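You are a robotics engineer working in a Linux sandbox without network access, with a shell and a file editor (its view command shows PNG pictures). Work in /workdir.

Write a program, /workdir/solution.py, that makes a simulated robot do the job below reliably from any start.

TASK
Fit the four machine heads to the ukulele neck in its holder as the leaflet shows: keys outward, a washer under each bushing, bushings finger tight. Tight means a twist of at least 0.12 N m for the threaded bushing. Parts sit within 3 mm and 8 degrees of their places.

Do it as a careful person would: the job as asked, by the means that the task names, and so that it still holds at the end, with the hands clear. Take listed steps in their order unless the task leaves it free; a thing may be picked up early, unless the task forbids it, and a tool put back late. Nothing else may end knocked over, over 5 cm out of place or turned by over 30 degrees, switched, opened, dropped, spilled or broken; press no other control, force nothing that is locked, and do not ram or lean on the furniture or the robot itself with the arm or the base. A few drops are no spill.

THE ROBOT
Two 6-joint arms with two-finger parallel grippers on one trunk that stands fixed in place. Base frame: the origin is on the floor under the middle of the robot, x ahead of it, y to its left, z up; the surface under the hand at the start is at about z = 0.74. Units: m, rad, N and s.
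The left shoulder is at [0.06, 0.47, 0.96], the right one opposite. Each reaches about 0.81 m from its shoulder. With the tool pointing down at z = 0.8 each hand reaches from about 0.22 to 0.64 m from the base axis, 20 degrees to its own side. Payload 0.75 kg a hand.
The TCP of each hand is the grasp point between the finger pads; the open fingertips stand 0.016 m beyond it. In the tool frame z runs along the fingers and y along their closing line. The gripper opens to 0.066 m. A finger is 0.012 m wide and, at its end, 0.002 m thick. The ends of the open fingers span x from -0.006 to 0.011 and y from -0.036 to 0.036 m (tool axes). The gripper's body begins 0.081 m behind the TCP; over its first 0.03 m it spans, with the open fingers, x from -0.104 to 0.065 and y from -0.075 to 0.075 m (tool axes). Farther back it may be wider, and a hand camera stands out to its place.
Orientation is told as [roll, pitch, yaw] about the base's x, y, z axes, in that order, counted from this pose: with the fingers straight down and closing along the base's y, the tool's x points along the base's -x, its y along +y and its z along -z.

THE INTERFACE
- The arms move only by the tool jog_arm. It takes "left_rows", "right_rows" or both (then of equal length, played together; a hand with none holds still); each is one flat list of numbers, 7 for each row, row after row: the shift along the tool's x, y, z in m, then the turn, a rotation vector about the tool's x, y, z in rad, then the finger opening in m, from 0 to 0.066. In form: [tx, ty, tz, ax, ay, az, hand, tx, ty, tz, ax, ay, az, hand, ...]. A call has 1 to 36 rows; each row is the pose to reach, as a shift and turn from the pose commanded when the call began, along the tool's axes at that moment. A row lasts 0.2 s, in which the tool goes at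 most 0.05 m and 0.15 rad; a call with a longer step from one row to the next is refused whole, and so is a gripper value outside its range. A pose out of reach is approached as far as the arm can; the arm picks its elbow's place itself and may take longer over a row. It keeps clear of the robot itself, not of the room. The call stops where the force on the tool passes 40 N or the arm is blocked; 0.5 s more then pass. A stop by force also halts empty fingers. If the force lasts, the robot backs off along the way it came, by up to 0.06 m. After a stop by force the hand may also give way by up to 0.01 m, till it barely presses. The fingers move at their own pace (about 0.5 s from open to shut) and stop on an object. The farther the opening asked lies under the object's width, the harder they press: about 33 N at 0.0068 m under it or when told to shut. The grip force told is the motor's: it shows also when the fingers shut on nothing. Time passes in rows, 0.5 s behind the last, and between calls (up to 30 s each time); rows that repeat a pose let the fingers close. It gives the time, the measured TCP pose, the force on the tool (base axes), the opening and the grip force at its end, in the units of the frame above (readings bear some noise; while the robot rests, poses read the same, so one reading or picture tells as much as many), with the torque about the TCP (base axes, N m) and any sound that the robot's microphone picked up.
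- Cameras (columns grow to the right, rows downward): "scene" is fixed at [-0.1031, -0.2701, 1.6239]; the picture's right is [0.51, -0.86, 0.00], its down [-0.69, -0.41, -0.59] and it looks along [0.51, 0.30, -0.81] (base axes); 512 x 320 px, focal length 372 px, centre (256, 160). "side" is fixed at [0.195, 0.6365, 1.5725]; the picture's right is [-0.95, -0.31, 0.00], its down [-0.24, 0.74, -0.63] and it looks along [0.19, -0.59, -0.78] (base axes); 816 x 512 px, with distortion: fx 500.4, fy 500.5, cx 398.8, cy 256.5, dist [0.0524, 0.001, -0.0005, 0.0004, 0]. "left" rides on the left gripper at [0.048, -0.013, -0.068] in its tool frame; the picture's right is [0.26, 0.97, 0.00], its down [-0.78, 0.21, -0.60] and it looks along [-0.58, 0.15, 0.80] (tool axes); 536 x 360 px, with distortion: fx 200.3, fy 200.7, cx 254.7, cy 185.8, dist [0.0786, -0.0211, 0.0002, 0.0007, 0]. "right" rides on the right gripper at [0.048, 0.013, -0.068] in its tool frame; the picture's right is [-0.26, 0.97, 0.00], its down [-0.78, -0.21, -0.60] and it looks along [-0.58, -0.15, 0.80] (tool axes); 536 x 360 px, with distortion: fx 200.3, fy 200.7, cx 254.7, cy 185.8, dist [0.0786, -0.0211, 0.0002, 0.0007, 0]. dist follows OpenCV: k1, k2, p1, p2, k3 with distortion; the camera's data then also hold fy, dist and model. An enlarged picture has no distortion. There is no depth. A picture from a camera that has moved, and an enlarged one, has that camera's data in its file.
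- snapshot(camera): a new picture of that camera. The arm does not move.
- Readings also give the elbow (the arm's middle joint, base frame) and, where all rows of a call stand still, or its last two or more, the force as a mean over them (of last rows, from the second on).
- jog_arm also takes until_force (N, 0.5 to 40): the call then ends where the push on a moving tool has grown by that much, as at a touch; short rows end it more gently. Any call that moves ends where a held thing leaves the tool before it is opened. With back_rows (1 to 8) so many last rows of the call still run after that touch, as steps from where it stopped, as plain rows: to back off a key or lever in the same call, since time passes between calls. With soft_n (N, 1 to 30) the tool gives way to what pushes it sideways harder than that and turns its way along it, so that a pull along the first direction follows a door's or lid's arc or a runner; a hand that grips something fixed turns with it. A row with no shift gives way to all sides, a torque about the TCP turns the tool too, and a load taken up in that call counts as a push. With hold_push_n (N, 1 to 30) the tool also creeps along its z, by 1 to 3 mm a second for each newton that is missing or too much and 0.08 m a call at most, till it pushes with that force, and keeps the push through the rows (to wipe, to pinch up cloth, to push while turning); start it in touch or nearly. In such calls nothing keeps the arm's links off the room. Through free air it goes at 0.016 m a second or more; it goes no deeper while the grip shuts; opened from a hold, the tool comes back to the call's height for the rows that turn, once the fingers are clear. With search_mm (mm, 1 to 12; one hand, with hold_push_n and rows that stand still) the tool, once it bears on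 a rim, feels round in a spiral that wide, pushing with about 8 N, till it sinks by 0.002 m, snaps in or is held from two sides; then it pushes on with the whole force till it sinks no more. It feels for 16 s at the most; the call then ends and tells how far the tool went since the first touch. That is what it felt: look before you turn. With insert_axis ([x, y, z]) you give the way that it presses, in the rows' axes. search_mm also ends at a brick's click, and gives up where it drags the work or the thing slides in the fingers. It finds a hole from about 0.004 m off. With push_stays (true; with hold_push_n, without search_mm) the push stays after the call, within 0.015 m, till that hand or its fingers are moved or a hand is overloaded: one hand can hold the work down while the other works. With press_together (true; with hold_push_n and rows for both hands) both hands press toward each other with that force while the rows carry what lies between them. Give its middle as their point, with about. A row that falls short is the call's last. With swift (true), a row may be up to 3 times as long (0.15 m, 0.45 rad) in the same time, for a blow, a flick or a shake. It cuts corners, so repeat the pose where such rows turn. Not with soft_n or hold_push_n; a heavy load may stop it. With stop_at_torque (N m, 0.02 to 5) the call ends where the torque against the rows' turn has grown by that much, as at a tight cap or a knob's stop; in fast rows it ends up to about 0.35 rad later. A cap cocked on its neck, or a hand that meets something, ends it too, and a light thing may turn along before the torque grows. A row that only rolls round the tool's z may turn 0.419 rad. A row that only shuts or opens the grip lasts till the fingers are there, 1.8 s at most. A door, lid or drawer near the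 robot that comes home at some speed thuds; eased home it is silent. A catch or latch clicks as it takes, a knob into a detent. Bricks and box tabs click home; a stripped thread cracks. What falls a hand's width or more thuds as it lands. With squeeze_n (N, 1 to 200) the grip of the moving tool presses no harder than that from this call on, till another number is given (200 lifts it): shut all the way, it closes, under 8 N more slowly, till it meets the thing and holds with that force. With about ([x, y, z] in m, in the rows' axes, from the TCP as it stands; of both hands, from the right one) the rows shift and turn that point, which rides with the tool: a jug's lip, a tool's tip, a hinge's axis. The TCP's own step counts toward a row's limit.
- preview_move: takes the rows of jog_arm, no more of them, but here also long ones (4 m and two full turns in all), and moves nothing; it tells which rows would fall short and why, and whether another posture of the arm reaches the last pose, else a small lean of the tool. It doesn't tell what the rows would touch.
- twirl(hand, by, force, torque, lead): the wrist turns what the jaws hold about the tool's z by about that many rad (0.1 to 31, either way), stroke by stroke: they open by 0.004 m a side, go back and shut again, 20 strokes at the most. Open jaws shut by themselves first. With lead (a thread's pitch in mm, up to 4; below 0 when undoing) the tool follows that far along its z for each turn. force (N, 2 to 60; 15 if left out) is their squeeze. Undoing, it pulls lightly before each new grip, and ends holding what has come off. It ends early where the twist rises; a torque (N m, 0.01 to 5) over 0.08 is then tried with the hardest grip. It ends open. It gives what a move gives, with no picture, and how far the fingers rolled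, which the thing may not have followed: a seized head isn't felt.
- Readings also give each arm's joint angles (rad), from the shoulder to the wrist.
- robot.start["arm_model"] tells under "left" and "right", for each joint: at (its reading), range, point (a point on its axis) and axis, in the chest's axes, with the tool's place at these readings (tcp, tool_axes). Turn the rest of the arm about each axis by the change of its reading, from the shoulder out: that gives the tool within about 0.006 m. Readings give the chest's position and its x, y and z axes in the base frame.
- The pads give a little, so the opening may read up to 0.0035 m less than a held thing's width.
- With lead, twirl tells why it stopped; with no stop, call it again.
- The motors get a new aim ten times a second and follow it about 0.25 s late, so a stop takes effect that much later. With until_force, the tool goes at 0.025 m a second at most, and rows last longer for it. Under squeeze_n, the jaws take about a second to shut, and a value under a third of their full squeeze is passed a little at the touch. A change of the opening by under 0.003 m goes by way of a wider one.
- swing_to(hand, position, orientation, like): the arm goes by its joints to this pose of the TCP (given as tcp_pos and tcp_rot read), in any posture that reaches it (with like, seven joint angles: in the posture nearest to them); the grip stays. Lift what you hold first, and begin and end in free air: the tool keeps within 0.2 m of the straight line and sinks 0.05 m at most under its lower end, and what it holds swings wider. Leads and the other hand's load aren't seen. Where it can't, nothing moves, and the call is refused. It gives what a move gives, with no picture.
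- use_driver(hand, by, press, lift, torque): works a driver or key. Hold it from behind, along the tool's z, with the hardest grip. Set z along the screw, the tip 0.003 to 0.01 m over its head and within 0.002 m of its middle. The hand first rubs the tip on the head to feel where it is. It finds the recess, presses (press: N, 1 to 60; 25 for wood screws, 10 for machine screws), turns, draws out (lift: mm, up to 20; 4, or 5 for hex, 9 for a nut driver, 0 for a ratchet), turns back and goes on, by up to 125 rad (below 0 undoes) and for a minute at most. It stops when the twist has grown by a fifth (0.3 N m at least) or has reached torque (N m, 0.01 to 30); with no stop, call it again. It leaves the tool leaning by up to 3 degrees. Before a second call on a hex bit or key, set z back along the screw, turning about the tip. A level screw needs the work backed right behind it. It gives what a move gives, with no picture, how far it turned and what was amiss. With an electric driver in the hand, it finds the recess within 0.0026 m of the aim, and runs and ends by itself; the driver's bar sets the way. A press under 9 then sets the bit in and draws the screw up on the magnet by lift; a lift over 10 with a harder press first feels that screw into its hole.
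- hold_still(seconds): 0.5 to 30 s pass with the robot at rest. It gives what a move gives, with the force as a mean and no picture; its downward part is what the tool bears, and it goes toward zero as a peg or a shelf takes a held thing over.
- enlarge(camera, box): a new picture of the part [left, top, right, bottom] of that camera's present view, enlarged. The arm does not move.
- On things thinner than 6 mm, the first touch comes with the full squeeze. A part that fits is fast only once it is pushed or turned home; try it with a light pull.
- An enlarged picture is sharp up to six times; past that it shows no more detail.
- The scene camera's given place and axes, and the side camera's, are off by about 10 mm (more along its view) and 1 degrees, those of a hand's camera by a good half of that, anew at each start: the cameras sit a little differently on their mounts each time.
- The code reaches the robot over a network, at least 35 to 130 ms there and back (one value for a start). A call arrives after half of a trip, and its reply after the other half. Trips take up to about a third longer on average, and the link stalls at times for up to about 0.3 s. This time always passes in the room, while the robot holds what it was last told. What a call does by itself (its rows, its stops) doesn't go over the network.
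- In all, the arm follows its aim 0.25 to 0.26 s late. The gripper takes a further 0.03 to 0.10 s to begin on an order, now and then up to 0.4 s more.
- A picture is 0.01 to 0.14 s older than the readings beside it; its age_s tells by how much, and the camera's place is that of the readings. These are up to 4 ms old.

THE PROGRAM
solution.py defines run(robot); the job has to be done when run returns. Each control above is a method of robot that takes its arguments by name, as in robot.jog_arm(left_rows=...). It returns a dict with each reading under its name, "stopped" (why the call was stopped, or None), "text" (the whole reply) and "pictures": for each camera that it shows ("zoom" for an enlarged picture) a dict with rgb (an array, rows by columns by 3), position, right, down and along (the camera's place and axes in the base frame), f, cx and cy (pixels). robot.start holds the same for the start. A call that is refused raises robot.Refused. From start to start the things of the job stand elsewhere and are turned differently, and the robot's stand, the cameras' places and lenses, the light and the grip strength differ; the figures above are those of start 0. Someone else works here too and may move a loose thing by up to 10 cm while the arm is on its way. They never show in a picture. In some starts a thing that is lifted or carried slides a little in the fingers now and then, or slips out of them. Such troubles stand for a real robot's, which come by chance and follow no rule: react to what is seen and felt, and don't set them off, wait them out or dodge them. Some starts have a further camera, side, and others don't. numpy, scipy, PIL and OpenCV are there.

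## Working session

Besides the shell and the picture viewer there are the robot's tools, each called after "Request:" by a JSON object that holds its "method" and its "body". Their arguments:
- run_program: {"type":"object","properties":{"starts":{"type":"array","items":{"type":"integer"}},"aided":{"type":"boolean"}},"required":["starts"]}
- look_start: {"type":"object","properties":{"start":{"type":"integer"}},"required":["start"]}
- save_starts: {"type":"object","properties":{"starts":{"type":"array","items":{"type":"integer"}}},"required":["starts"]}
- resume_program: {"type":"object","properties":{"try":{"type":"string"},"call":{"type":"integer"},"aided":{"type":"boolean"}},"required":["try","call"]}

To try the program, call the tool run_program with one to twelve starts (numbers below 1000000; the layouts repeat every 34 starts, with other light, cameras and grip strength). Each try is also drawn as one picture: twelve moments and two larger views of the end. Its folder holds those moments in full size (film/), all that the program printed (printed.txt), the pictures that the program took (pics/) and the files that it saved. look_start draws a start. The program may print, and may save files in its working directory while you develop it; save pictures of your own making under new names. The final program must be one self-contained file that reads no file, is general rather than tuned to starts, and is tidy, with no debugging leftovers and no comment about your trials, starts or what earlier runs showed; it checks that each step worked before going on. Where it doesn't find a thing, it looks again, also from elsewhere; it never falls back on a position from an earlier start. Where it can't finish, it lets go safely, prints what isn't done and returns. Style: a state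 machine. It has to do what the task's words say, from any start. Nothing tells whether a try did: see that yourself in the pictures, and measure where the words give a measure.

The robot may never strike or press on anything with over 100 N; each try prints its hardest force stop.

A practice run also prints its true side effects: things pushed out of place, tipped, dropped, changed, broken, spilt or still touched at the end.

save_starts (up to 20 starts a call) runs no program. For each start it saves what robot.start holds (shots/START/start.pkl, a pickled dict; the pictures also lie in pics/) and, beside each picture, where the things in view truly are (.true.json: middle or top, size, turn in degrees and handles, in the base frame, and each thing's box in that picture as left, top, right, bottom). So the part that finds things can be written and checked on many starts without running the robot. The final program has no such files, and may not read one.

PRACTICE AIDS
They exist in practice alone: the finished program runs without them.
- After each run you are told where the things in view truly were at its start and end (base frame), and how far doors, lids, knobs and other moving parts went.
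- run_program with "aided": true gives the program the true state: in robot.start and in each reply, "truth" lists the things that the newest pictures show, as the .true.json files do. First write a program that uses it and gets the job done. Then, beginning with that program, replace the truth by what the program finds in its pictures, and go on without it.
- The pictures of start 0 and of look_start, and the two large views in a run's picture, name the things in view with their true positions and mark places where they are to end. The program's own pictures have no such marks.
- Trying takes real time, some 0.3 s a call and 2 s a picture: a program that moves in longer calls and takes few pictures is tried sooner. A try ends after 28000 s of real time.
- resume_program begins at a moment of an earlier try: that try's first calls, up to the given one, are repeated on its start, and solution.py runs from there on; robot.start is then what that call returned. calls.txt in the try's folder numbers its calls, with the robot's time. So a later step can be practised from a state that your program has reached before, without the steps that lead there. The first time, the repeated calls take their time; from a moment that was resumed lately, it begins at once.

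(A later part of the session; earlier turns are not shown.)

View /workdir/tmp/m.png

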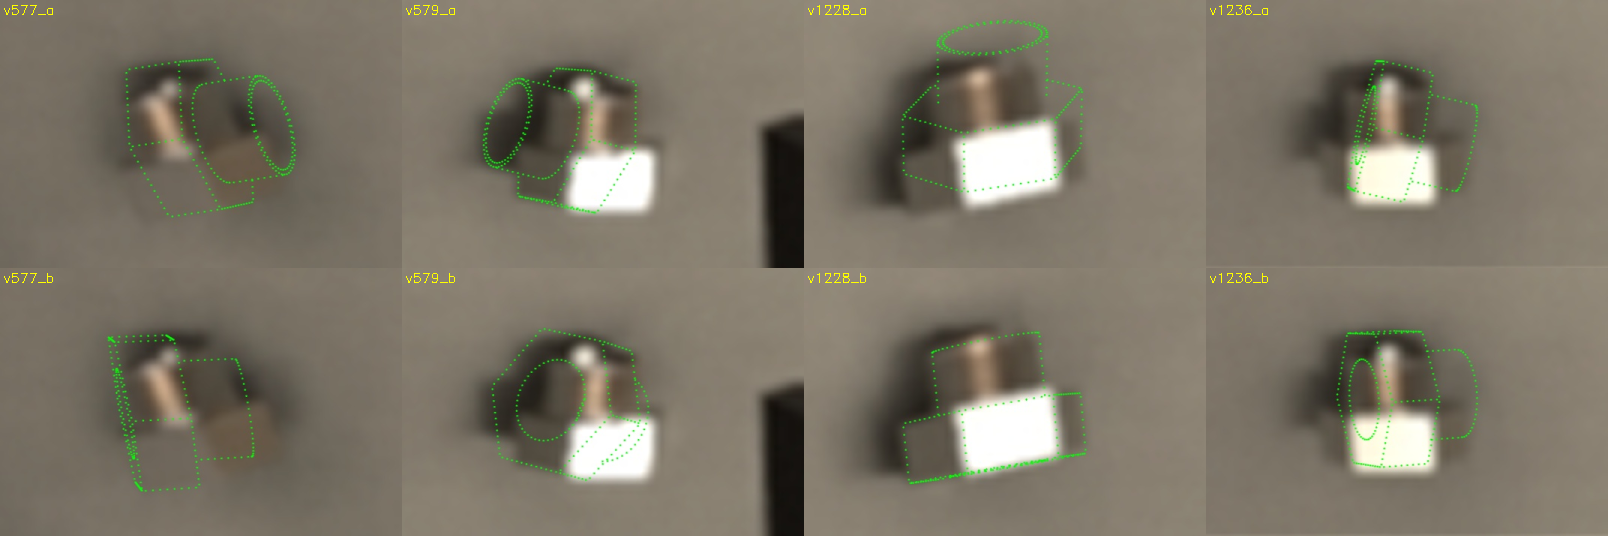

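```bash
cd /workdir && ls && wc -l src/* && cat build.py && cat tmp/t5.py
```

```text
build.py
dev
pics
runs
shots
solution.py
src
src_ctx4
src_ctx5
start0
tmp
  103 src/p1_geometry.py
  119 src/p2_shapes.py
   85 src/p2b_things.py
  220 src/p3_vision.py
  302 src/p4_arm.py
  160 src/p5_bench.py
  164 src/p6_parts.py
  266 src/p7_bench.py
  506 src/p8_job.py
 1925 total
"""build.py [final | dev | tail.py]: joins src/p*.py; dev and a tail add the recorder; final strips the #dev lines"""
import glob, sys
body=''.join(open(f).read().rstrip('\n')+'\n\n\n' for f in sorted(glob.glob('/workdir/src/p*.py'))).rstrip('\n')+'\n'
open('/workdir/dev/lib.py','w').write(body)
if len(sys.argv)>1:
    if sys.argv[1]=='final':
        body=''.join(l for l in body.splitlines(True) if not l.rstrip().endswith('#dev'))
    else:
        tail='' if sys.argv[1]=='dev' else open(sys.argv[1]).read()
        body='import os\nos.environ["OMP_NUM_THREADS"]=os.environ["OPENBLAS_NUM_THREADS"]="1"\n'+body+'\n\n'+open('/workdir/dev/rec.py').read()+'\n\n'+tail+'\n\nrun=recorded(run)\n'
    open('/workdir/solution.py','w').write(body)
    import runpy; runpy.run_path('/workdir/solution.py')
exec(open('/workdir/tmp/rp.py').read())
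ims=[]; S=[]
for run in sorted(glob.glob('/workdir/runs/033*')):
    run=os.path.basename(run); P=Past(run); seen=set()
    for tag,n,c,t in loadall(rundir(run)+'/sc.pkl'):
        if tag!='zoom': continue
        S.append((run,n,t))
        key=tuple(t['centre'])
        if t['tilt']<2 or key in seen: continue
        seen.add(key); v=P.view(n); u=v.pixels(c).astype(int); r=int(v.f*(.04 if 'head' in t['name'] else .02)/norm(c-v.camera[:3,3]))
        im=cv2.resize(cv2.getRectSubPix(v.rgb,(2*r,2*r),(float(u[0]),float(u[1]))),(220,220),interpolation=cv2.INTER_AREA)[...,::-1].copy()
        cv2.putText(im,'%s %d t%d z%.0f'%(run[9:],n,t['tilt'],t['centre'][2]*1000-740),(2,12),0,.45,(0,255,255)); ims.append(im)
pickle.dump(S,open('/workdir/tmp/S.pkl','wb')); print(len(S),len(ims))
ims+=[ims[0]*0]*(-len(ims)%7)
cv2.imwrite('/workdir/tmp/m.png',np.vstack([np.hstack(ims[i:i+7]) for i in range(0,len(ims),7)]))
```

```bash
cd /workdir && cat src/p1_geometry.py src/p2_shapes.py src/p2b_things.py
```

```text
"""Fits four machine heads, the neck, four washers and four bushings together in the holder."""
import collections
import enum
import functools
import itertools
import re

import cv2
import numpy as np

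# ---------------------------------------------------------------------------------------------
# Geometry. A pose is a 4 x 4 matrix; lengths are in metres and angles in radians.
# ---------------------------------------------------------------------------------------------

MM, DEG = 1e-3, np.pi / 180
X, Y, Z = np.eye(3)


def unit(v):
    v = np.asarray(v, float)
    return v / (np.linalg.norm(v, axis=-1, keepdims=True) + 1e-12)


def norm(v):
    return np.linalg.norm(v, axis=-1)


def wrap(angle, period=2 * np.pi):
    return (angle + period / 2) % period - period / 2


def turn(vector):
    """The rotation matrix of a rotation vector."""
    return cv2.Rodrigues(np.array(vector, float))[0]


def turn_vector(R):
    """The rotation vector of a rotation matrix."""
    w = np.array([R[2, 1] - R[1, 2], R[0, 2] - R[2, 0], R[1, 0] - R[0, 1]]) / 2
    sine, cosine = np.sqrt(w @ w), (np.trace(R) - 1) / 2
    if cosine < -0.99:
        return cv2.Rodrigues(np.ascontiguousarray(R))[0].ravel()
    return w * (np.arctan2(sine, cosine) / sine if sine > 1e-9 else 1.0)


def swing(a, b):
    """The shortest rotation that takes direction a to direction b."""
    axis = np.cross(a, b)
    return turn(unit(axis) * np.arctan2(norm(axis), np.dot(a, b)))


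def pose(p=(0, 0, 0), R=np.eye(3)):
    M = np.eye(4)
    M[:3, :3], M[:3, 3] = R, p
    return M


def squared(p, axes):
    """The pose with three axes that were told with few digits."""
    u, _, v = np.linalg.svd(np.transpose(axes))
    return pose(p, u @ v)


def level(p, yaw):
    return pose(p, turn(Z * yaw))


def inverse(M):
    return pose(-M[:3, :3].T @ M[:3, 3], M[:3, :3].T)


def carry(M, points):
    return np.asarray(points) @ M[:3, :3].T + M[:3, 3]


def nudge(x):
    """The pose of six numbers: a shift and a rotation vector."""
    return pose(x[:3], turn(x[3:]))


def six(M):
    return np.concatenate([M[:3, 3], turn_vector(M[:3, :3])])


def shifted(M, by):
    M = M.copy()
    M[..., :3, 3] += by
    return M


def turned(M, R, about):
    return pose(about + R @ (M[:3, 3] - about), R @ M[:3, :3])


def heading(v):
    return np.arctan2(v[1], v[0])


def lean(M):
    """The angle between a pose's z axis and the vertical."""
    return np.arccos(np.clip(M[2, 2], -1, 1))


# ---------------------------------------------------------------------------------------------
# Shapes: sets of edges that can be looked for in a picture. Outlines are given in millimetres.
# ---------------------------------------------------------------------------------------------


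def ring(radius, middle=(0, 0), corners=24):
    angles = np.arange(corners) * 2 * np.pi / corners
    return np.c_[np.cos(angles), np.sin(angles)] * radius * (1 + (4 / corners ** 2) * (corners > 6)) + middle


def box(x0, x1, y0, y1):
    return np.array([(x0, y0), (x1, y0), (x1, y1), (x0, y1)], float)


def oblong(a, b, middle=(0, 0), radius=0.0):
    corners = box(radius - a, a - radius, radius - b, b - radius) + middle
    if not radius:
        return corners
    return np.vstack([corner + radius * np.c_[np.cos(t), np.sin(t)] for k, corner in enumerate(corners)
                      for t in [(np.linspace(0, 1, 5) + k + 2) * np.pi / 2]])


def mirrored(half):
    """The outline of a thing that is the same on both sides of its x axis."""
    half = np.array(half, float)
    return np.vstack([half * [1, -1], half[::-1][half[::-1, 1] > 0]])


def at(outline, z):
    return np.c_[outline, np.broadcast_to(z, len(outline))] * MM


def drawn(points, closed=True):
    """Edges that are seen from anywhere above: start, end, both faces' normals and smoothness."""
    edges = np.c_[points, np.roll(points, -1, 0), np.tile([0, 0, 1, 0, 0, 1, 0], (len(points), 1))]
    return edges if closed else edges[:-1]


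class Solid:
    """A convex body between two outlines, with holes through it and the rims that show."""

    def __init__(self, lower, upper, holes=(), rims=("lower", "upper")):
        self.lower, self.upper, self.holes, self.rims = lower, upper, holes, rims
        self.corners = np.vstack([lower, upper])
        self.sides = unit(np.cross(np.roll(lower, -1, 0) - lower, upper - lower) * 1e6)
        spokes = upper - upper.mean(0)
        self.top = unit(np.cross(spokes, np.roll(spokes, -1, 0)).sum(0) * 1e6)
        self.normals = np.vstack([self.sides, self.top, -self.top])
        self.offsets = (self.normals @ self.corners.T).max(1)

    def edges(self, hollow=False):
        sides, one = -self.sides if hollow else self.sides, np.ones((len(self.lower), 1))
        edges = [np.c_[rim, np.roll(rim, -1, 0), sides, one * face, 0 * one]
                 for name, rim, face in (("lower", self.lower, -self.top), ("upper", self.upper, self.top))
                 if name in self.rims]
        if not hollow:
            before = np.roll(sides, 1, 0)
            edges.append(np.c_[self.lower, self.upper, sides, before, (sides * before).sum(1) > 0.85])
        return np.vstack(edges + [hole.edges(True) for hole in self.holes])

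    def span(self, points, eye):
        along = (eye - points) @ self.normals.T
        share = (self.offsets - points @ self.normals.T) / np.where(abs(along) < 1e-12, 1e-12, along)
        return np.where(along < 0, share, -9).max(1), np.where(along >= 0, share, 9).min(1)

    def hides(self, points, eye):
        enter, leave = self.span(points, eye)
        enter = np.maximum(enter, 0)
        hidden = (enter + 1e-3 < leave) & (enter < 1)
        for hole in self.holes:
            first, last = hole.span(points, eye)
            hidden &= (first > enter + 1e-3) | (last < leave - 1e-3)
        return hidden


def hidden_by(solids, points, eye):
    hidden = np.zeros(len(points), bool)
    for solid in solids:
        hidden |= solid.hides(points, eye)
    return hidden


def prism(outline, z0, z1, holes=(), rims=("lower", "upper"), top=None):
    return Solid(at(outline, z0), at(outline if top is None else top, z1), holes, rims)


class Shape:
    """Points along the edges of some solids, and along further lines, some millimetres apart."""

    def __init__(self, solids, lines=(), step=1.5):
        self.solids, self.step, self.cache = solids, step * MM, {}
        edges = np.vstack([solid.edges() for solid in solids] + list(lines))
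        runs = edges[:, 3:6] - edges[:, :3]
        counts = np.maximum(1, np.round(norm(runs) / self.step)).astype(int)
        index = np.repeat(np.arange(len(edges)), counts)
        share = np.concatenate([(np.arange(n) + 0.5) / n for n in counts])
        self.points = edges[index, :3] + runs[index] * share[:, None]
        self.tangents, self.lengths = unit(runs[index]), (norm(runs) / counts)[index]
        self.faces, self.smooth = edges[index, 6:12].reshape(-1, 2, 3), edges[index, 12] > 0
        self.corners = np.vstack([edges[:, :3], edges[:, 3:6]])
        self.middle = (self.corners.min(0) + self.corners.max(0)) / 2
        self.size = norm(self.corners - self.middle).max()

    def seen(self, eye):
        """The indices of the points that show from a place in the shape's frame."""
        facing = np.einsum("nij,nj->ni", self.faces, eye - self.points) > 0
        index = np.flatnonzero(np.where(self.smooth, facing.sum(1) == 1, facing.any(1)))
        lifted = self.points[index] + 0.15 * MM * unit(self.faces[index].sum(1))
        return index[~hidden_by(self.solids, lifted, eye)]

    def sketch(self, eye, count=110):
        """Some of the seen points, spread evenly over the picture; near places share one answer."""
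        key = tuple(np.round(unit(eye - self.middle) * 8))
        if key not in self.cache:
            index = self.seen(self.middle + unit(key) * norm(eye - self.middle))
            flat = (self.points[index] @ swing(Z, unit(key)))[:, :2]
            index = index[np.sort(np.unique(np.round(flat / self.step), axis=0, return_index=True)[1])]
            self.cache[key] = index[np.linspace(0, len(index) - 1, min(count, len(index))).astype(int)]
        return self.cache[key]
# Each thing's origin lies on its underside; the holder's and the neck's amid the four posts.
POSTS = np.array([(27, 23), (27, -23), (-27, 23), (-27, -23)], float)
RIDGES = np.array([(x, -25) for x in (-67.5, -22.5, 22.5, 67.5)])
PLATE, NEST, BODY, POST, HEADSTOCK, WASHER_TOP, BARREL, HEX = 18.0, 24.0, 16.0, 50.0, 14.0, 1.6, 7.0, 13.5
UPPER = ("upper",)


def holder_shape():
    pockets = [prism(oblong(15.36, 12.38, post), PLATE, NEST) for post in POSTS]
    return Shape([prism(oblong(52, 40.5), PLATE, NEST, pockets), prism(box(-70.3, 74.5, -79.5, 79.5), 0, PLATE, rims=UPPER)],
                 [drawn(at(ring(11.8, post * [1, 60.25 / 23]), PLATE)) for post in POSTS]
                 + [drawn(at([(-72, y), (-130, y)], PLATE), False) for y in (-45, 45)], step=2.5)


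def tail_shape():
    cheeks = [prism(box(-375, -335, *edges), PLATE, 44, rims=UPPER) for edges in ((-39.5, -32), (32, 39.5))]
    return Shape([prism(box(-385, -70.3, -45, 45), 0, PLATE, rims=UPPER),
                  prism(box(-375, -335, -32, 32), PLATE, PLATE + BODY, rims=UPPER), *cheeks], step=3)


def head_shape():
    """The key points along x."""
    stem = [at(ring(2.1, (0, 10.3), 12), x)[:, [2, 0, 1]] for x in (11.7, 26.6)]
    key = mirrored([(26.6, 3.7), (36.1, 11.5), (43.3, 9.8), (45.3, 6.4)])
    return Shape([prism(oblong(11.7, 14.7, radius=4.4), 0, BODY), prism(ring(5.7), BODY, 23.5, rims=UPPER),
                  prism(ring(4.95), 23.5, 40, rims=()), prism(ring(4.95), 46.5, 48, rims=()),
                  prism(ring(4.95), 48, POST, top=ring(3.8), rims=UPPER), Solid(*stem, rims=()),
                  prism(key, 8.7, 12.8)], step=1.2)


def neck_shape():
    outline = mirrored([(-71, 23), (-63.8, 25.8), (-49.7, 38.7), (0, 37.8), (46, 40.3), (55.2, 39), (68.1, 6)])
    frets = -78 - 520 * (1 - 2 ** (-np.arange(1, 15) / 12))
    return Shape([prism(outline, 0, HEADSTOCK, [prism(ring(7.05, post), 0, HEADSTOCK) for post in POSTS], UPPER),
                  prism(mirrored([(-377.5, 26.4), (-78, 22)]), 0, 24.9, rims=UPPER),
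                  prism(box(-78, -74, -22, 22), 21, 27.6, rims=UPPER)],
                 [drawn(at([(x + side, -21), (x + side, 21)], 25.6), False) for x in frets for side in (-0.9, 0.9)],
                 step=2.5)


def board_shape():
    return Shape([prism(oblong(90, 55), 0, 10, rims=UPPER)]
                 + [prism(oblong(3.75, 20, ridge), 10, 18, rims=UPPER) for ridge in RIDGES]
                 + [prism(ring(4, (x, 28), 16), 10, 18, rims=UPPER) for x, _ in RIDGES], step=3)


def bushing_shape():
    """The hexagon's corners lie on x, so its flats face y."""
    return Shape([prism(ring(9.82, corners=6), BARREL, HEX, [prism(ring(5.2), BARREL, HEX, rims=UPPER)]),
                  prism(ring(5.75), 0, BARREL, [prism(ring(5.2), 0, BARREL, rims=("lower",))])], step=0.8)


def leaflet_shape():
    """The lower half of the leaning card with its print, from the middle of its foot; it leans along y."""
    lines = [[(-211, 140), (-211, 0), (211, 0), (211, 140)], [(-202, 139.5), (202, 139.5)],
             *([(x, 7), (x, 139.5)] for x in (-101, 51)),
             [(152, 52), (57, 52), (57, 79), (152, 79), (152, 89), (196, 89), (196, 40), (152, 40)]]
    return Shape([], [drawn(at(line, 0) @ turn(X * 60 * DEG).T, False) for line in lines], step=6)


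HOLDER, TAIL, HEAD, NECK = holder_shape(), tail_shape(), head_shape(), neck_shape()
BOARD, BUSHING, LEAFLET = board_shape(), bushing_shape(), leaflet_shape()
LEAFLET_STEPS = [prism(box(-215, 215, y - 3, 195), 0, (y + 8) * np.tan(60 * DEG)) for y in range(0, 150, 8)]
POST_TOP = Shape([prism(ring(4.95), 32, 40, rims=()), *HEAD.solids[3:5]], step=0.6)
WASHER = Shape([prism(ring(10.5, corners=40), 0, WASHER_TOP, [prism(ring(6.47, corners=40), 0, WASHER_TOP)])])


def hand_solids(gap):
    """Each finger's tip and root, in the tool frame."""
    solids = []
    for side in (-1, 1):
        def section(x0, x1, y0, y1, z):
            return at(box(x0, x1, *sorted(side * (gap / MM / 2 + np.array([y0, y1])))), z)
        knuckle = section(-12.2, 14.7, 2.9, 15.6, -15)
        solids += [Solid(knuckle, section(-1.4, 8.5, 0, 1.7, 16)), Solid(section(-37, 30, 3, 42, -75), knuckle)]
    return solids


# The point between the pads' ends that hovering steers, in the tool frame.
PAD = np.array([3.5, 0, 12]) * MM
# The gripper's rail, its two cameras and the wrist, in the tool frame.
PALM = [prism(box(-27, 22, -75, 75), -103, -75), prism(box(25, 67, -25, 25), -100, -64),
        prism(box(-112, -30, -30, 30), -142, -93), prism(oblong(40, 40), -250, -103)]
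# The platform that carries the arms, in the base frame.
PLATFORM = [prism(box(-200, 178, -800, 800), 0, 830)]
```

```bash
cd /workdir && cat src/p3_vision.py src/p5_bench.py
```

```text
# ---------------------------------------------------------------------------------------------
# Vision
# ---------------------------------------------------------------------------------------------


def camera_pose(picture):
    return squared(picture["position"], [picture["right"], picture["down"], picture["along"]])


def sample(image, pixels):
    pixels = pixels.astype(np.float32)
    return cv2.remap(image, pixels[..., 0], pixels[..., 1], cv2.INTER_LINEAR, borderMode=cv2.BORDER_REPLICATE)


def slopes(image):
    return [cv2.Sobel(image, -1, *order, scale=1 / 8) for order in ((1, 0), (0, 1))]


class View:
    """An undistorted picture with its camera's pose and the things that stand in its way."""

    def __init__(self, picture, camera, blockers=()):
        self.rgb, self.f, self.camera = picture["rgb"], picture["f"], camera
        self.centre = np.array([picture["cx"], picture["cy"]]) - 0.5
        self.size = np.array(self.rgb.shape[1::-1])
        self.blockers, self.cache = list(blockers), {}

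    def image(self, blur):
        return cv2.GaussianBlur(np.log(self.rgb.astype(np.float32) + 12), (0, 0), blur)

    def gradient(self, blur):
        """The slopes of the log colours, scaled to a step's height, and the level of their noise."""
        if blur not in self.cache:
            field = np.dstack(slopes(self.image(blur))) * np.float32(2.5 * np.hypot(blur, 0.7))
            self.cache = {blur: (field, np.quantile(norm(field[::5, ::5]), 0.35))}
        return self.cache[blur]

    def hidden(self, points):
        hidden = np.zeros(len(points), bool)
        for solids, M in self.blockers:
            hidden |= hidden_by(solids, carry(inverse(M), points), carry(inverse(M), self.camera[:3, 3]))
        return hidden

    def pixels(self, points):
        P = carry(inverse(self.camera), points)
        return self.f * P[..., :2] / np.maximum(P[..., 2:], 1e-4) + self.centre

    def shows(self, points, border=4):
        pixels = self.pixels(points)
        return ((pixels > border) & (pixels < self.size - border)).all(-1) & ~self.hidden(points)

    def grey(self, shape, M):
        """Whether a shape's upper faces look like metal there, and not like wood."""
        points = carry(M, np.vstack([0.85 * solid.upper + 0.15 * solid.upper.mean(0) for solid in shape.solids]))
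        colours = np.log(sample(self.rgb, self.pixels(points)[None])[0] + 12.0)
        return np.median(colours[:, 0] - colours[:, 2]) < 0.48

    def edges(self, shape, M, reach):
        """For each seen point of a shape: its Jacobian, the way to the nearest edge, a weight."""
        index = shape.seen(carry(inverse(M), self.camera[:3, 3]))
        index = index[self.shows(carry(M, shape.points[index]))]
        if len(index) < 4:
            return np.zeros((0, 6)), np.zeros(0), np.zeros(0), np.zeros(0)
        points = carry(M, shape.points[index])
        pixels = self.pixels(points)
        along = unit(self.pixels(points + 1e-4 * shape.tangents[index] @ M[:3, :3].T) - pixels)
        across = along[:, ::-1] * [1, -1]
        scale = carry(inverse(self.camera), points)[:, 2] / self.f
        wide = max(reach / np.median(scale), 1.5)
        field, noise = self.gradient(1.0 if wide < 7 else 1.8)
        steps = np.linspace(-1, 1, 2 * int(min(2 * wide, 16)) + 3) * (wide + 0.5)
        line = pixels[:, None] + across[:, None] * steps[:, None]
        slope = sum(sample(field, line + along[:, None] * k) for k in (-2, 0, 2)).reshape(*line.shape, 3) / 3
        strength = norm(np.einsum("nkdc,nd->nkc", slope, across))
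        skew = norm(np.einsum("nkdc,nd->nkc", slope, along))
        floor = 0.012 + 1.2 * noise
        peaks = (strength > np.roll(strength, 1, 1)) & (strength >= np.roll(strength, -1, 1))
        merit = peaks * (skew < 0.45 * strength) * np.clip(strength / floor - 1, 0, None)
        merit = (merit / (merit + 2))[:, 1:-1]
        rows = np.arange(len(index))
        best = (merit * np.exp(-(steps[1:-1] / wide) ** 2)).argmax(1)
        a, b, c = (strength[rows, best + k] for k in range(3))
        offset = steps[best + 1] + (steps[1] - steps[0]) * np.clip((a - c) / np.minimum(a - 2 * b + c, -1e-9) / 2, -1, 1)
        normal = np.c_[across, -(across * (pixels - self.centre)).sum(1) / self.f] @ self.camera[:3, :3].T
        return (np.c_[normal, np.cross(points - M[:3, 3], normal)], offset * scale,
                np.minimum(3 * merit[rows, best], 1), shape.lengths[index])


class Fit:
    """A shape's pose, refined on the edges in some views.

    spread says how far the first guess may be off, along and about the given axes; reaches say, in
    millimetres, how far the edges are sought in each round. quality is the share of them that match.
    """

    def __init__(self, views, shape, guess, spread, reaches, axes=np.eye(3)):
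        both = np.kron(np.eye(2), axes)
        prior = both @ np.diag(1 / np.square(spread)) @ both.T
        M = guess
        for reach in np.array(reaches) * MM:
            J, offset, found, length = map(np.concatenate, zip(*(view.edges(shape, M, reach) for view in views)))
            off = np.r_[M[:3, 3] - guess[:3, 3], turn_vector(M[:3, :3] @ guess[:3, :3].T)]
            step = np.zeros(6)
            for width in (0.8, 0.55, 0.4, 0.3):
                miss = (offset - J @ step) / (width * reach)
                weight = found * length / (1 + miss ** 2) ** 2 / (4 * MM * (0.3 * reach) ** 2)
                self.information = J.T * weight @ J
                step = np.linalg.solve(self.information + prior, J.T @ (weight * offset) - prior @ off)
            M = pose(M[:3, 3] + step[:3], turn(step[3:]) @ M[:3, :3])
        self.pose, self.length = M, length.sum()
        matched = found * length * (abs(offset - J @ step) < 0.5 * reach)
        self.quality = matched.sum() / (self.length + 1e-9)
        # The merit also counts the quality among the edges of the direction that matches worst.
        shares = (J[:, :3] @ views[0].camera[:3, :2] @ ring(1, corners=16)[:8].T) ** 4
        self.merit = (self.quality + (matched @ shares / (length @ shares + 1e-9)).min()) / 2


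def best_fit(view, shape, guesses, enough, *options):
    """The best fit from some first guesses; it stops at one whose merit is enough."""
    fits = []
    for guess in guesses:
        fits.append(Fit([view], shape, guess, *options))
        if fits[-1].merit > enough:
            break
    return max(fits, key=lambda fit: fit.merit)


class Plan:
    """A view's edges, sorted by direction, on a level grid of squares at some height."""

    CELL = 20

    def __init__(self, view, low, high, z, grain, pad=90):
        self.view, self.low, self.z, self.grain, self.pad = view, np.array(low), z, grain, pad
        self.counts = np.ceil((np.array(high) - low) / grain).astype(int)
        grid = np.dstack(np.meshgrid(*(np.arange(-self.pad, n + self.pad) for n in self.counts)))
        points = np.dstack([grid * grain + low, np.full(grid.shape[:2], z)])
        coarse = points[2::4, 2::4]
        self.open = view.shows(coarse.reshape(-1, 3), 1).reshape(coarse.shape[:2]).astype(np.uint8)
        self.open = cv2.resize(self.open, None, fx=4, fy=4, interpolation=cv2.INTER_NEAREST)
        self.open = cv2.erode(np.pad(self.open, (0, 4))[:grid.shape[0], :grid.shape[1]], np.ones((5, 5)))
        if not self.open.any():
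            self.maps, self.busy = np.zeros((8, *self.open.shape), np.int8), self.open
            return
        fine = view.f * grain / np.median(norm(points[self.open > 0] - view.camera[:3, 3]))
        image = cv2.GaussianBlur(sample(view.image(max(0.5, 0.45 * fine)), view.pixels(points)), (0, 0), 0.6)
        gx, gy = slopes(image)
        angle = np.arctan2(2 * (gx * gy).sum(2), (gx * gx - gy * gy).sum(2)) / 2
        strength, step = np.sqrt((gx * gx + gy * gy).sum(2)), np.dstack([np.cos(angle), np.sin(angle)])
        ahead, behind = (sample(strength, grid + self.pad + step * k) for k in (1, -1))
        sharp = strength - np.minimum(*(sample(strength, grid + self.pad + step * k) for k in (2.5, -2.5)))
        floor = 0.004 + np.quantile(strength[self.open > 0], 0.35)
        edge = (strength >= np.maximum(ahead, behind)) * self.open * np.clip(sharp / floor / 2.5 - 0.3, 0, 1)
        maps = []
        for k in range(8):
            near = np.clip(1.7 - abs(wrap(angle - k * np.pi / 8, np.pi)) / (np.pi / 12), 0, 1)
            maps.append(cv2.GaussianBlur(cv2.dilate((edge * near).astype(np.float32), np.ones((3, 3))), (0, 0), 0.8))
        maps = np.array(maps)
        self.maps = np.round(100 * (maps - 0.7 * maps.mean(0) - 0.3 * np.roll(maps, 4, 0))).astype(np.int8)
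        self.busy = cv2.blur(edge.astype(np.float32), (21, 21))

    def cast(self, points):
        """The squares in which the camera sees these points."""
        eye = self.view.camera[:3, 3]
        flat = eye[:2] + (points[..., :2] - eye[:2]) * (eye[2] - self.z) / np.maximum(eye[2] - points[..., 2:], 0.01)
        return (flat - self.low) / self.grain + self.pad

    def trace(self, shape, M, shifts=0):
        """The squares and the directions of a shape's seen edges."""
        index = shape.sketch((self.view.camera[:3, 3] - M[:3, 3]) @ M[:3, :3])
        points = carry(M, shape.points[index]) + shifts
        squares = self.cast(points)
        along = self.cast(points + 1e-4 * shape.tangents[index] @ M[:3, :3].T) - squares
        bins = np.round(np.arctan2(along[..., 1], along[..., 0]) * 8 / np.pi + 4).astype(int) % 8
        return np.round(squares).astype(int), bins

    def best(self, shape, rests, shifts):
        """The best match of a tall shape, whose looks change too much from place to place for a scan."""
        matches = []
        for rest in rests:
            squares, bins = self.trace(shape, rest, shifts[:, None])
            squares = np.clip(squares, 0, np.array(self.maps.shape[:0:-1]) - 1)
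            scores = self.maps[bins, squares[..., 1], squares[..., 0]].mean(1) / 65
            matches.append((scores.max(), shifted(rest, shifts[scores.argmax()])))
        return max(matches, key=lambda match: match[0])

    def scan(self, shape, rests, least):
        """Each cell's best match, as (score, pose); rests are the poses to try round the origin."""
        matches = []
        windows = np.lib.stride_tricks.sliding_window_view(self.maps, (2 * self.CELL,) * 2, (1, 2))
        limit = np.array(windows.shape[2:0:-1]) - 1
        for cell in itertools.product(*(range(0, n, 2 * self.CELL) for n in self.counts)):
            x, y = np.array(cell) + self.pad
            region = np.s_[y:y + 2 * self.CELL, x:x + 2 * self.CELL]
            if shape.size < self.CELL * 2 * self.grain and (self.busy[region] * self.open[region]).max() < 0.025:
                continue
            middle = np.r_[(np.array(cell) + self.CELL) * self.grain + self.low, 0]
            best = least, None
            for rest in rests:
                M = shifted(rest, middle)
                squares, bins = self.trace(shape, M)
                corner = np.clip(squares - self.CELL, 0, limit)
                # The edges along the main direction and those across it have to match both.
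                waves = np.exp(0.25j * np.pi * bins)
                along = (waves * waves.sum().conj()).real > 0
                scores = np.minimum(*(windows[bins[group], corner[group, 1], corner[group, 0]].sum(0, dtype=np.int16)
                                      / np.float32(65 * group.sum() + 1) for group in (along, ~along)))
                row, column = divmod(scores.argmax(), 2 * self.CELL)
                score = float(scores[row, column])
                if score > best[0]:
                    best = score, shifted(M, np.array([column - self.CELL, row - self.CELL, 0]) * self.grain)
            if best[1] is not None:
                matches.append(best)
        return sorted(matches, key=lambda match: -match[0])


def spun(rest, yaws):
    return [level((0, 0, 0), yaw) @ rest for yaw in yaws]


# ---------------------------------------------------------------------------------------------
# The room that the hands move in
# ---------------------------------------------------------------------------------------------


def lattice(solid, step):
    """Points all over a four-sided solid."""
    def between(a, b):
        count = int(np.ceil(norm(b - a).max() / step)) + 1
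        return np.linspace(a, b, count)
    layers = between(solid.lower, solid.upper)
    return np.vstack([between(between(a, b), between(d, c)).reshape(-1, 3) for a, b, c, d in layers])


@functools.lru_cache(32)
def hand_points(gap):
    """The fingertips, finely, and the rest of the hand up to the wrist, coarsely."""
    fingers = hand_solids(gap)
    tips = np.vstack([lattice(solid, 5 * MM) for solid in fingers[::2]])
    rest = np.vstack([lattice(solid, 24 * MM) for solid in PALM + fingers[1::2]])
    return tips, rest[rest[:, 2] < -20 * MM]


class Terrain:
    """A height map of what stands on the table."""

    LOW, GRAIN, SIZE = np.array([-0.2, -0.8]), 2 * MM, (600, 800)

    def __init__(self, table, things):
        heights = np.full(self.SIZE, table, np.float32)
        blocks = sorted((carry(M, solid.corners) for solids, M in things for solid in solids),
                        key=lambda corners: corners[:, 2].max())
        for corners in blocks:
            squares = np.round((corners[:, :2] - self.LOW)[:, ::-1] / self.GRAIN * 16).astype(np.int32)
            cv2.fillConvexPoly(heights, cv2.convexHull(squares), max(table, float(corners[:, 2].max())), shift=4)
        self.table, self.heights = table, heights
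        self.fine, self.medium, self.coarse = (
            cv2.dilate(heights, cv2.getStructuringElement(cv2.MORPH_ELLIPSE, (n, n))) for n in (3, 7, 15))

    def above(self, points, heights):
        squares = np.round((points[..., :2] - self.LOW) / self.GRAIN).astype(int)
        squares = np.clip(squares, 0, np.array(self.SIZE) - 1)
        return points[..., 2] - heights[squares[..., 0], squares[..., 1]]

    def room(self, poses, points, heights=None):
        """For each pose, how far it may sink before one of its points meets something."""
        placed = points @ np.swapaxes(poses[..., :3, :3], -1, -2) + poses[..., None, :3, 3]
        return self.above(placed, self.coarse if heights is None else heights).min(-1)

    def hand_room(self, tools, gap, heights=None):
        tips, rest = hand_points(round(gap, 3))
        return np.minimum(self.room(tools, tips, heights), self.room(tools, rest, heights) - 6 * MM)


def route(arm, goal, terrain, load=None, margin=12 * MM):
    """Tool poses that lead up, across and down to the goal, no higher than they need be."""
    start, routes = arm.tool, []
    for back in (0.0, 0.08, 0.16):
        line = np.array([start, *arm.line(start, goal, 15 * MM)])
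        steps = np.arange(len(line))
        line[:, 0, 3] -= back * np.sin(np.pi * steps / steps[-1])
        for _ in range(3):
            room = terrain.hand_room(line, arm.opening)
            if load is not None:
                room = np.minimum(room, terrain.room(line, load))
            needed = line[:, 2, 3] + np.maximum(margin - room, 0)
            slack = 8 * MM * np.maximum(abs(steps - steps[:, None]) - 2, 0)
            line[:, 2, 3] = np.maximum(line[:, 2, 3], (np.where(room < margin, needed, 0) - slack).max(1))
            line = np.array([arm.within_reach(M) for M in line])
        routes.append((line[:, 2, 3].max() + back / 2, line))
        if line[:, 2, 3].max() < max(start[2, 3], goal[2, 3]) + 0.08:
            break
    line = min(routes, key=lambda pair: pair[0])[1]
    across = [line[0]]
    for M, after in zip(line[1:-1], line[2:]):
        step = six(inverse(across[-1]) @ after)
        if norm(step[:3]) > 0.04 or norm(step[3:]) > 0.115:
            across.append(M)
    return [line[0], *across, line[-1], line[-1], goal]


def vantage(arm, point, distance, yaw, tilt, off=22 * DEG):
    """The tool pose whose camera has the point at that distance, that far off the fingers' line."""
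    R, eye = attitude(yaw, tilt), arm.eye[:3, 3]
    sight = unit([-np.sin(off), -eye[1] / 0.12, np.cos(off)])
    return pose(point - R @ (eye + distance * sight), R)


def varied(arm, tools, count):
    """The most central of some tool poses, and then those that differ most, in a handy order."""
    if not len(tools):
        return []
    traits = np.c_[tools[:, :3, 3] * 8, tools[:, :3, 2] * 3, [arm.twist(M) * 0.6 for M in tools]]
    chosen = [norm(traits - traits.mean(0)).argmin()]
    while len(chosen) < min(count, len(tools)):
        chosen.append(norm(traits[:, None] - traits[chosen]).min(1).argmax())
    return list(tools[chosen[:1] + sorted(chosen[1:], key=lambda i: traits[i, -1])])


class Calibration:
    """Finds both arms' errors and the holder's pose from sightings of the holder and of the fingers."""

    def __init__(self, arms, holder):
        self.arms, self.sightings, self.pads = arms, ([], []), ([], [])
        self.spread = np.r_[0.05, 0.05, 4 * MM, 0.3, Model.SPREAD, Model.SPREAD]
        self.first = np.r_[holder[:3, 3], heading(holder[:, 0]), 0 * self.spread[4:]]
        self.values, self.own = self.first, np.arange(4, len(self.first)).reshape(2, -1)

    @property
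    def holder(self):
        return level(self.values[:3], self.values[3])

    def model(self, k, values):
        return Model(self.arms[k].chain, self.arms[k].mount, values[self.own[k]])

    def add(self, arm, view, fit):
        k, axes = self.arms.index(arm), np.kron(np.eye(2), view.camera[:3, :3])
        doubt = np.linalg.inv(axes.T @ fit.information @ axes + np.eye(6))
        doubt += np.diag([0.1 * MM] * 3 + [0.04 * DEG] * 3) ** 2
        whiten = np.linalg.inv(np.linalg.cholesky(doubt))
        self.sightings[k].append((arm.q.copy(), inverse(view.camera) @ fit.pose, whiten))
        self.improve()

    def add_fingers(self, arm, views):
        """Fits the open fingers in the arm's views, which all show them from the same place."""
        for view in views:
            view.camera, view.blockers = arm.eye, []
        fit = Fit(views, Shape(hand_solids(arm.gap)[::2], step=0.7), np.eye(4), [2 * MM] * 3 + [0.2 * DEG] * 3,
                  [3, 3, 2.5, 2, 1.5, 1, 0.7, 0.5, 0.4])
        log('fingers', round(fit.quality, 2), round(fit.length, 2), (carry(fit.pose, PAD) - PAD) * 1000)  #dev
        if fit.quality > 0.35:
            self.pads[self.arms.index(arm)].append(carry(inverse(arm.eye) @ fit.pose, PAD))
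            self.improve()

    def misses(self, k, values):
        model, holder, misses = self.model(k, values), level(values[:3], values[3]), []
        for q, seen, whiten in self.sightings[k]:
            expected = inverse(model.forward(q)[0] @ model.eye) @ holder
            misses.append(whiten @ np.r_[(expected - seen)[:3, 3], turn_vector(expected[:3, :3] @ seen[:3, :3].T)])
        misses += [np.r_[(carry(model.eye, pad) - PAD) / (0.1 * MM), 0, 0, 0] for pad in self.pads[k]]
        return np.reshape(misses, (-1, 6))

    def improve(self):
        for wary in (False, False, True):
            self.step(wary)
        for k, arm in enumerate(self.arms):
            arm.model = self.model(k, self.values)

    def step(self, wary):
        """One step of least squares; a wary one gives little weight to sightings that don't agree."""
        H = np.diag(1 / self.spread ** 2)
        g = H @ (self.values - self.first)
        for k in range(2):
            misses = self.misses(k, self.values)
            J = np.zeros((misses.size, len(H)))
            for i in (0, 1, 2, 3, *self.own[k]):
                J[:, i] = (self.misses(k, self.values + 1e-6 * np.eye(len(H))[i]) - misses).ravel() / 1e-6
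            weighted = J.T / np.repeat(1 + wary * (misses ** 2).sum(1) / 36, 6)
            H, g = H + weighted @ J, g + weighted @ misses.ravel()
        self.values = self.values - np.linalg.solve(H, g)
```

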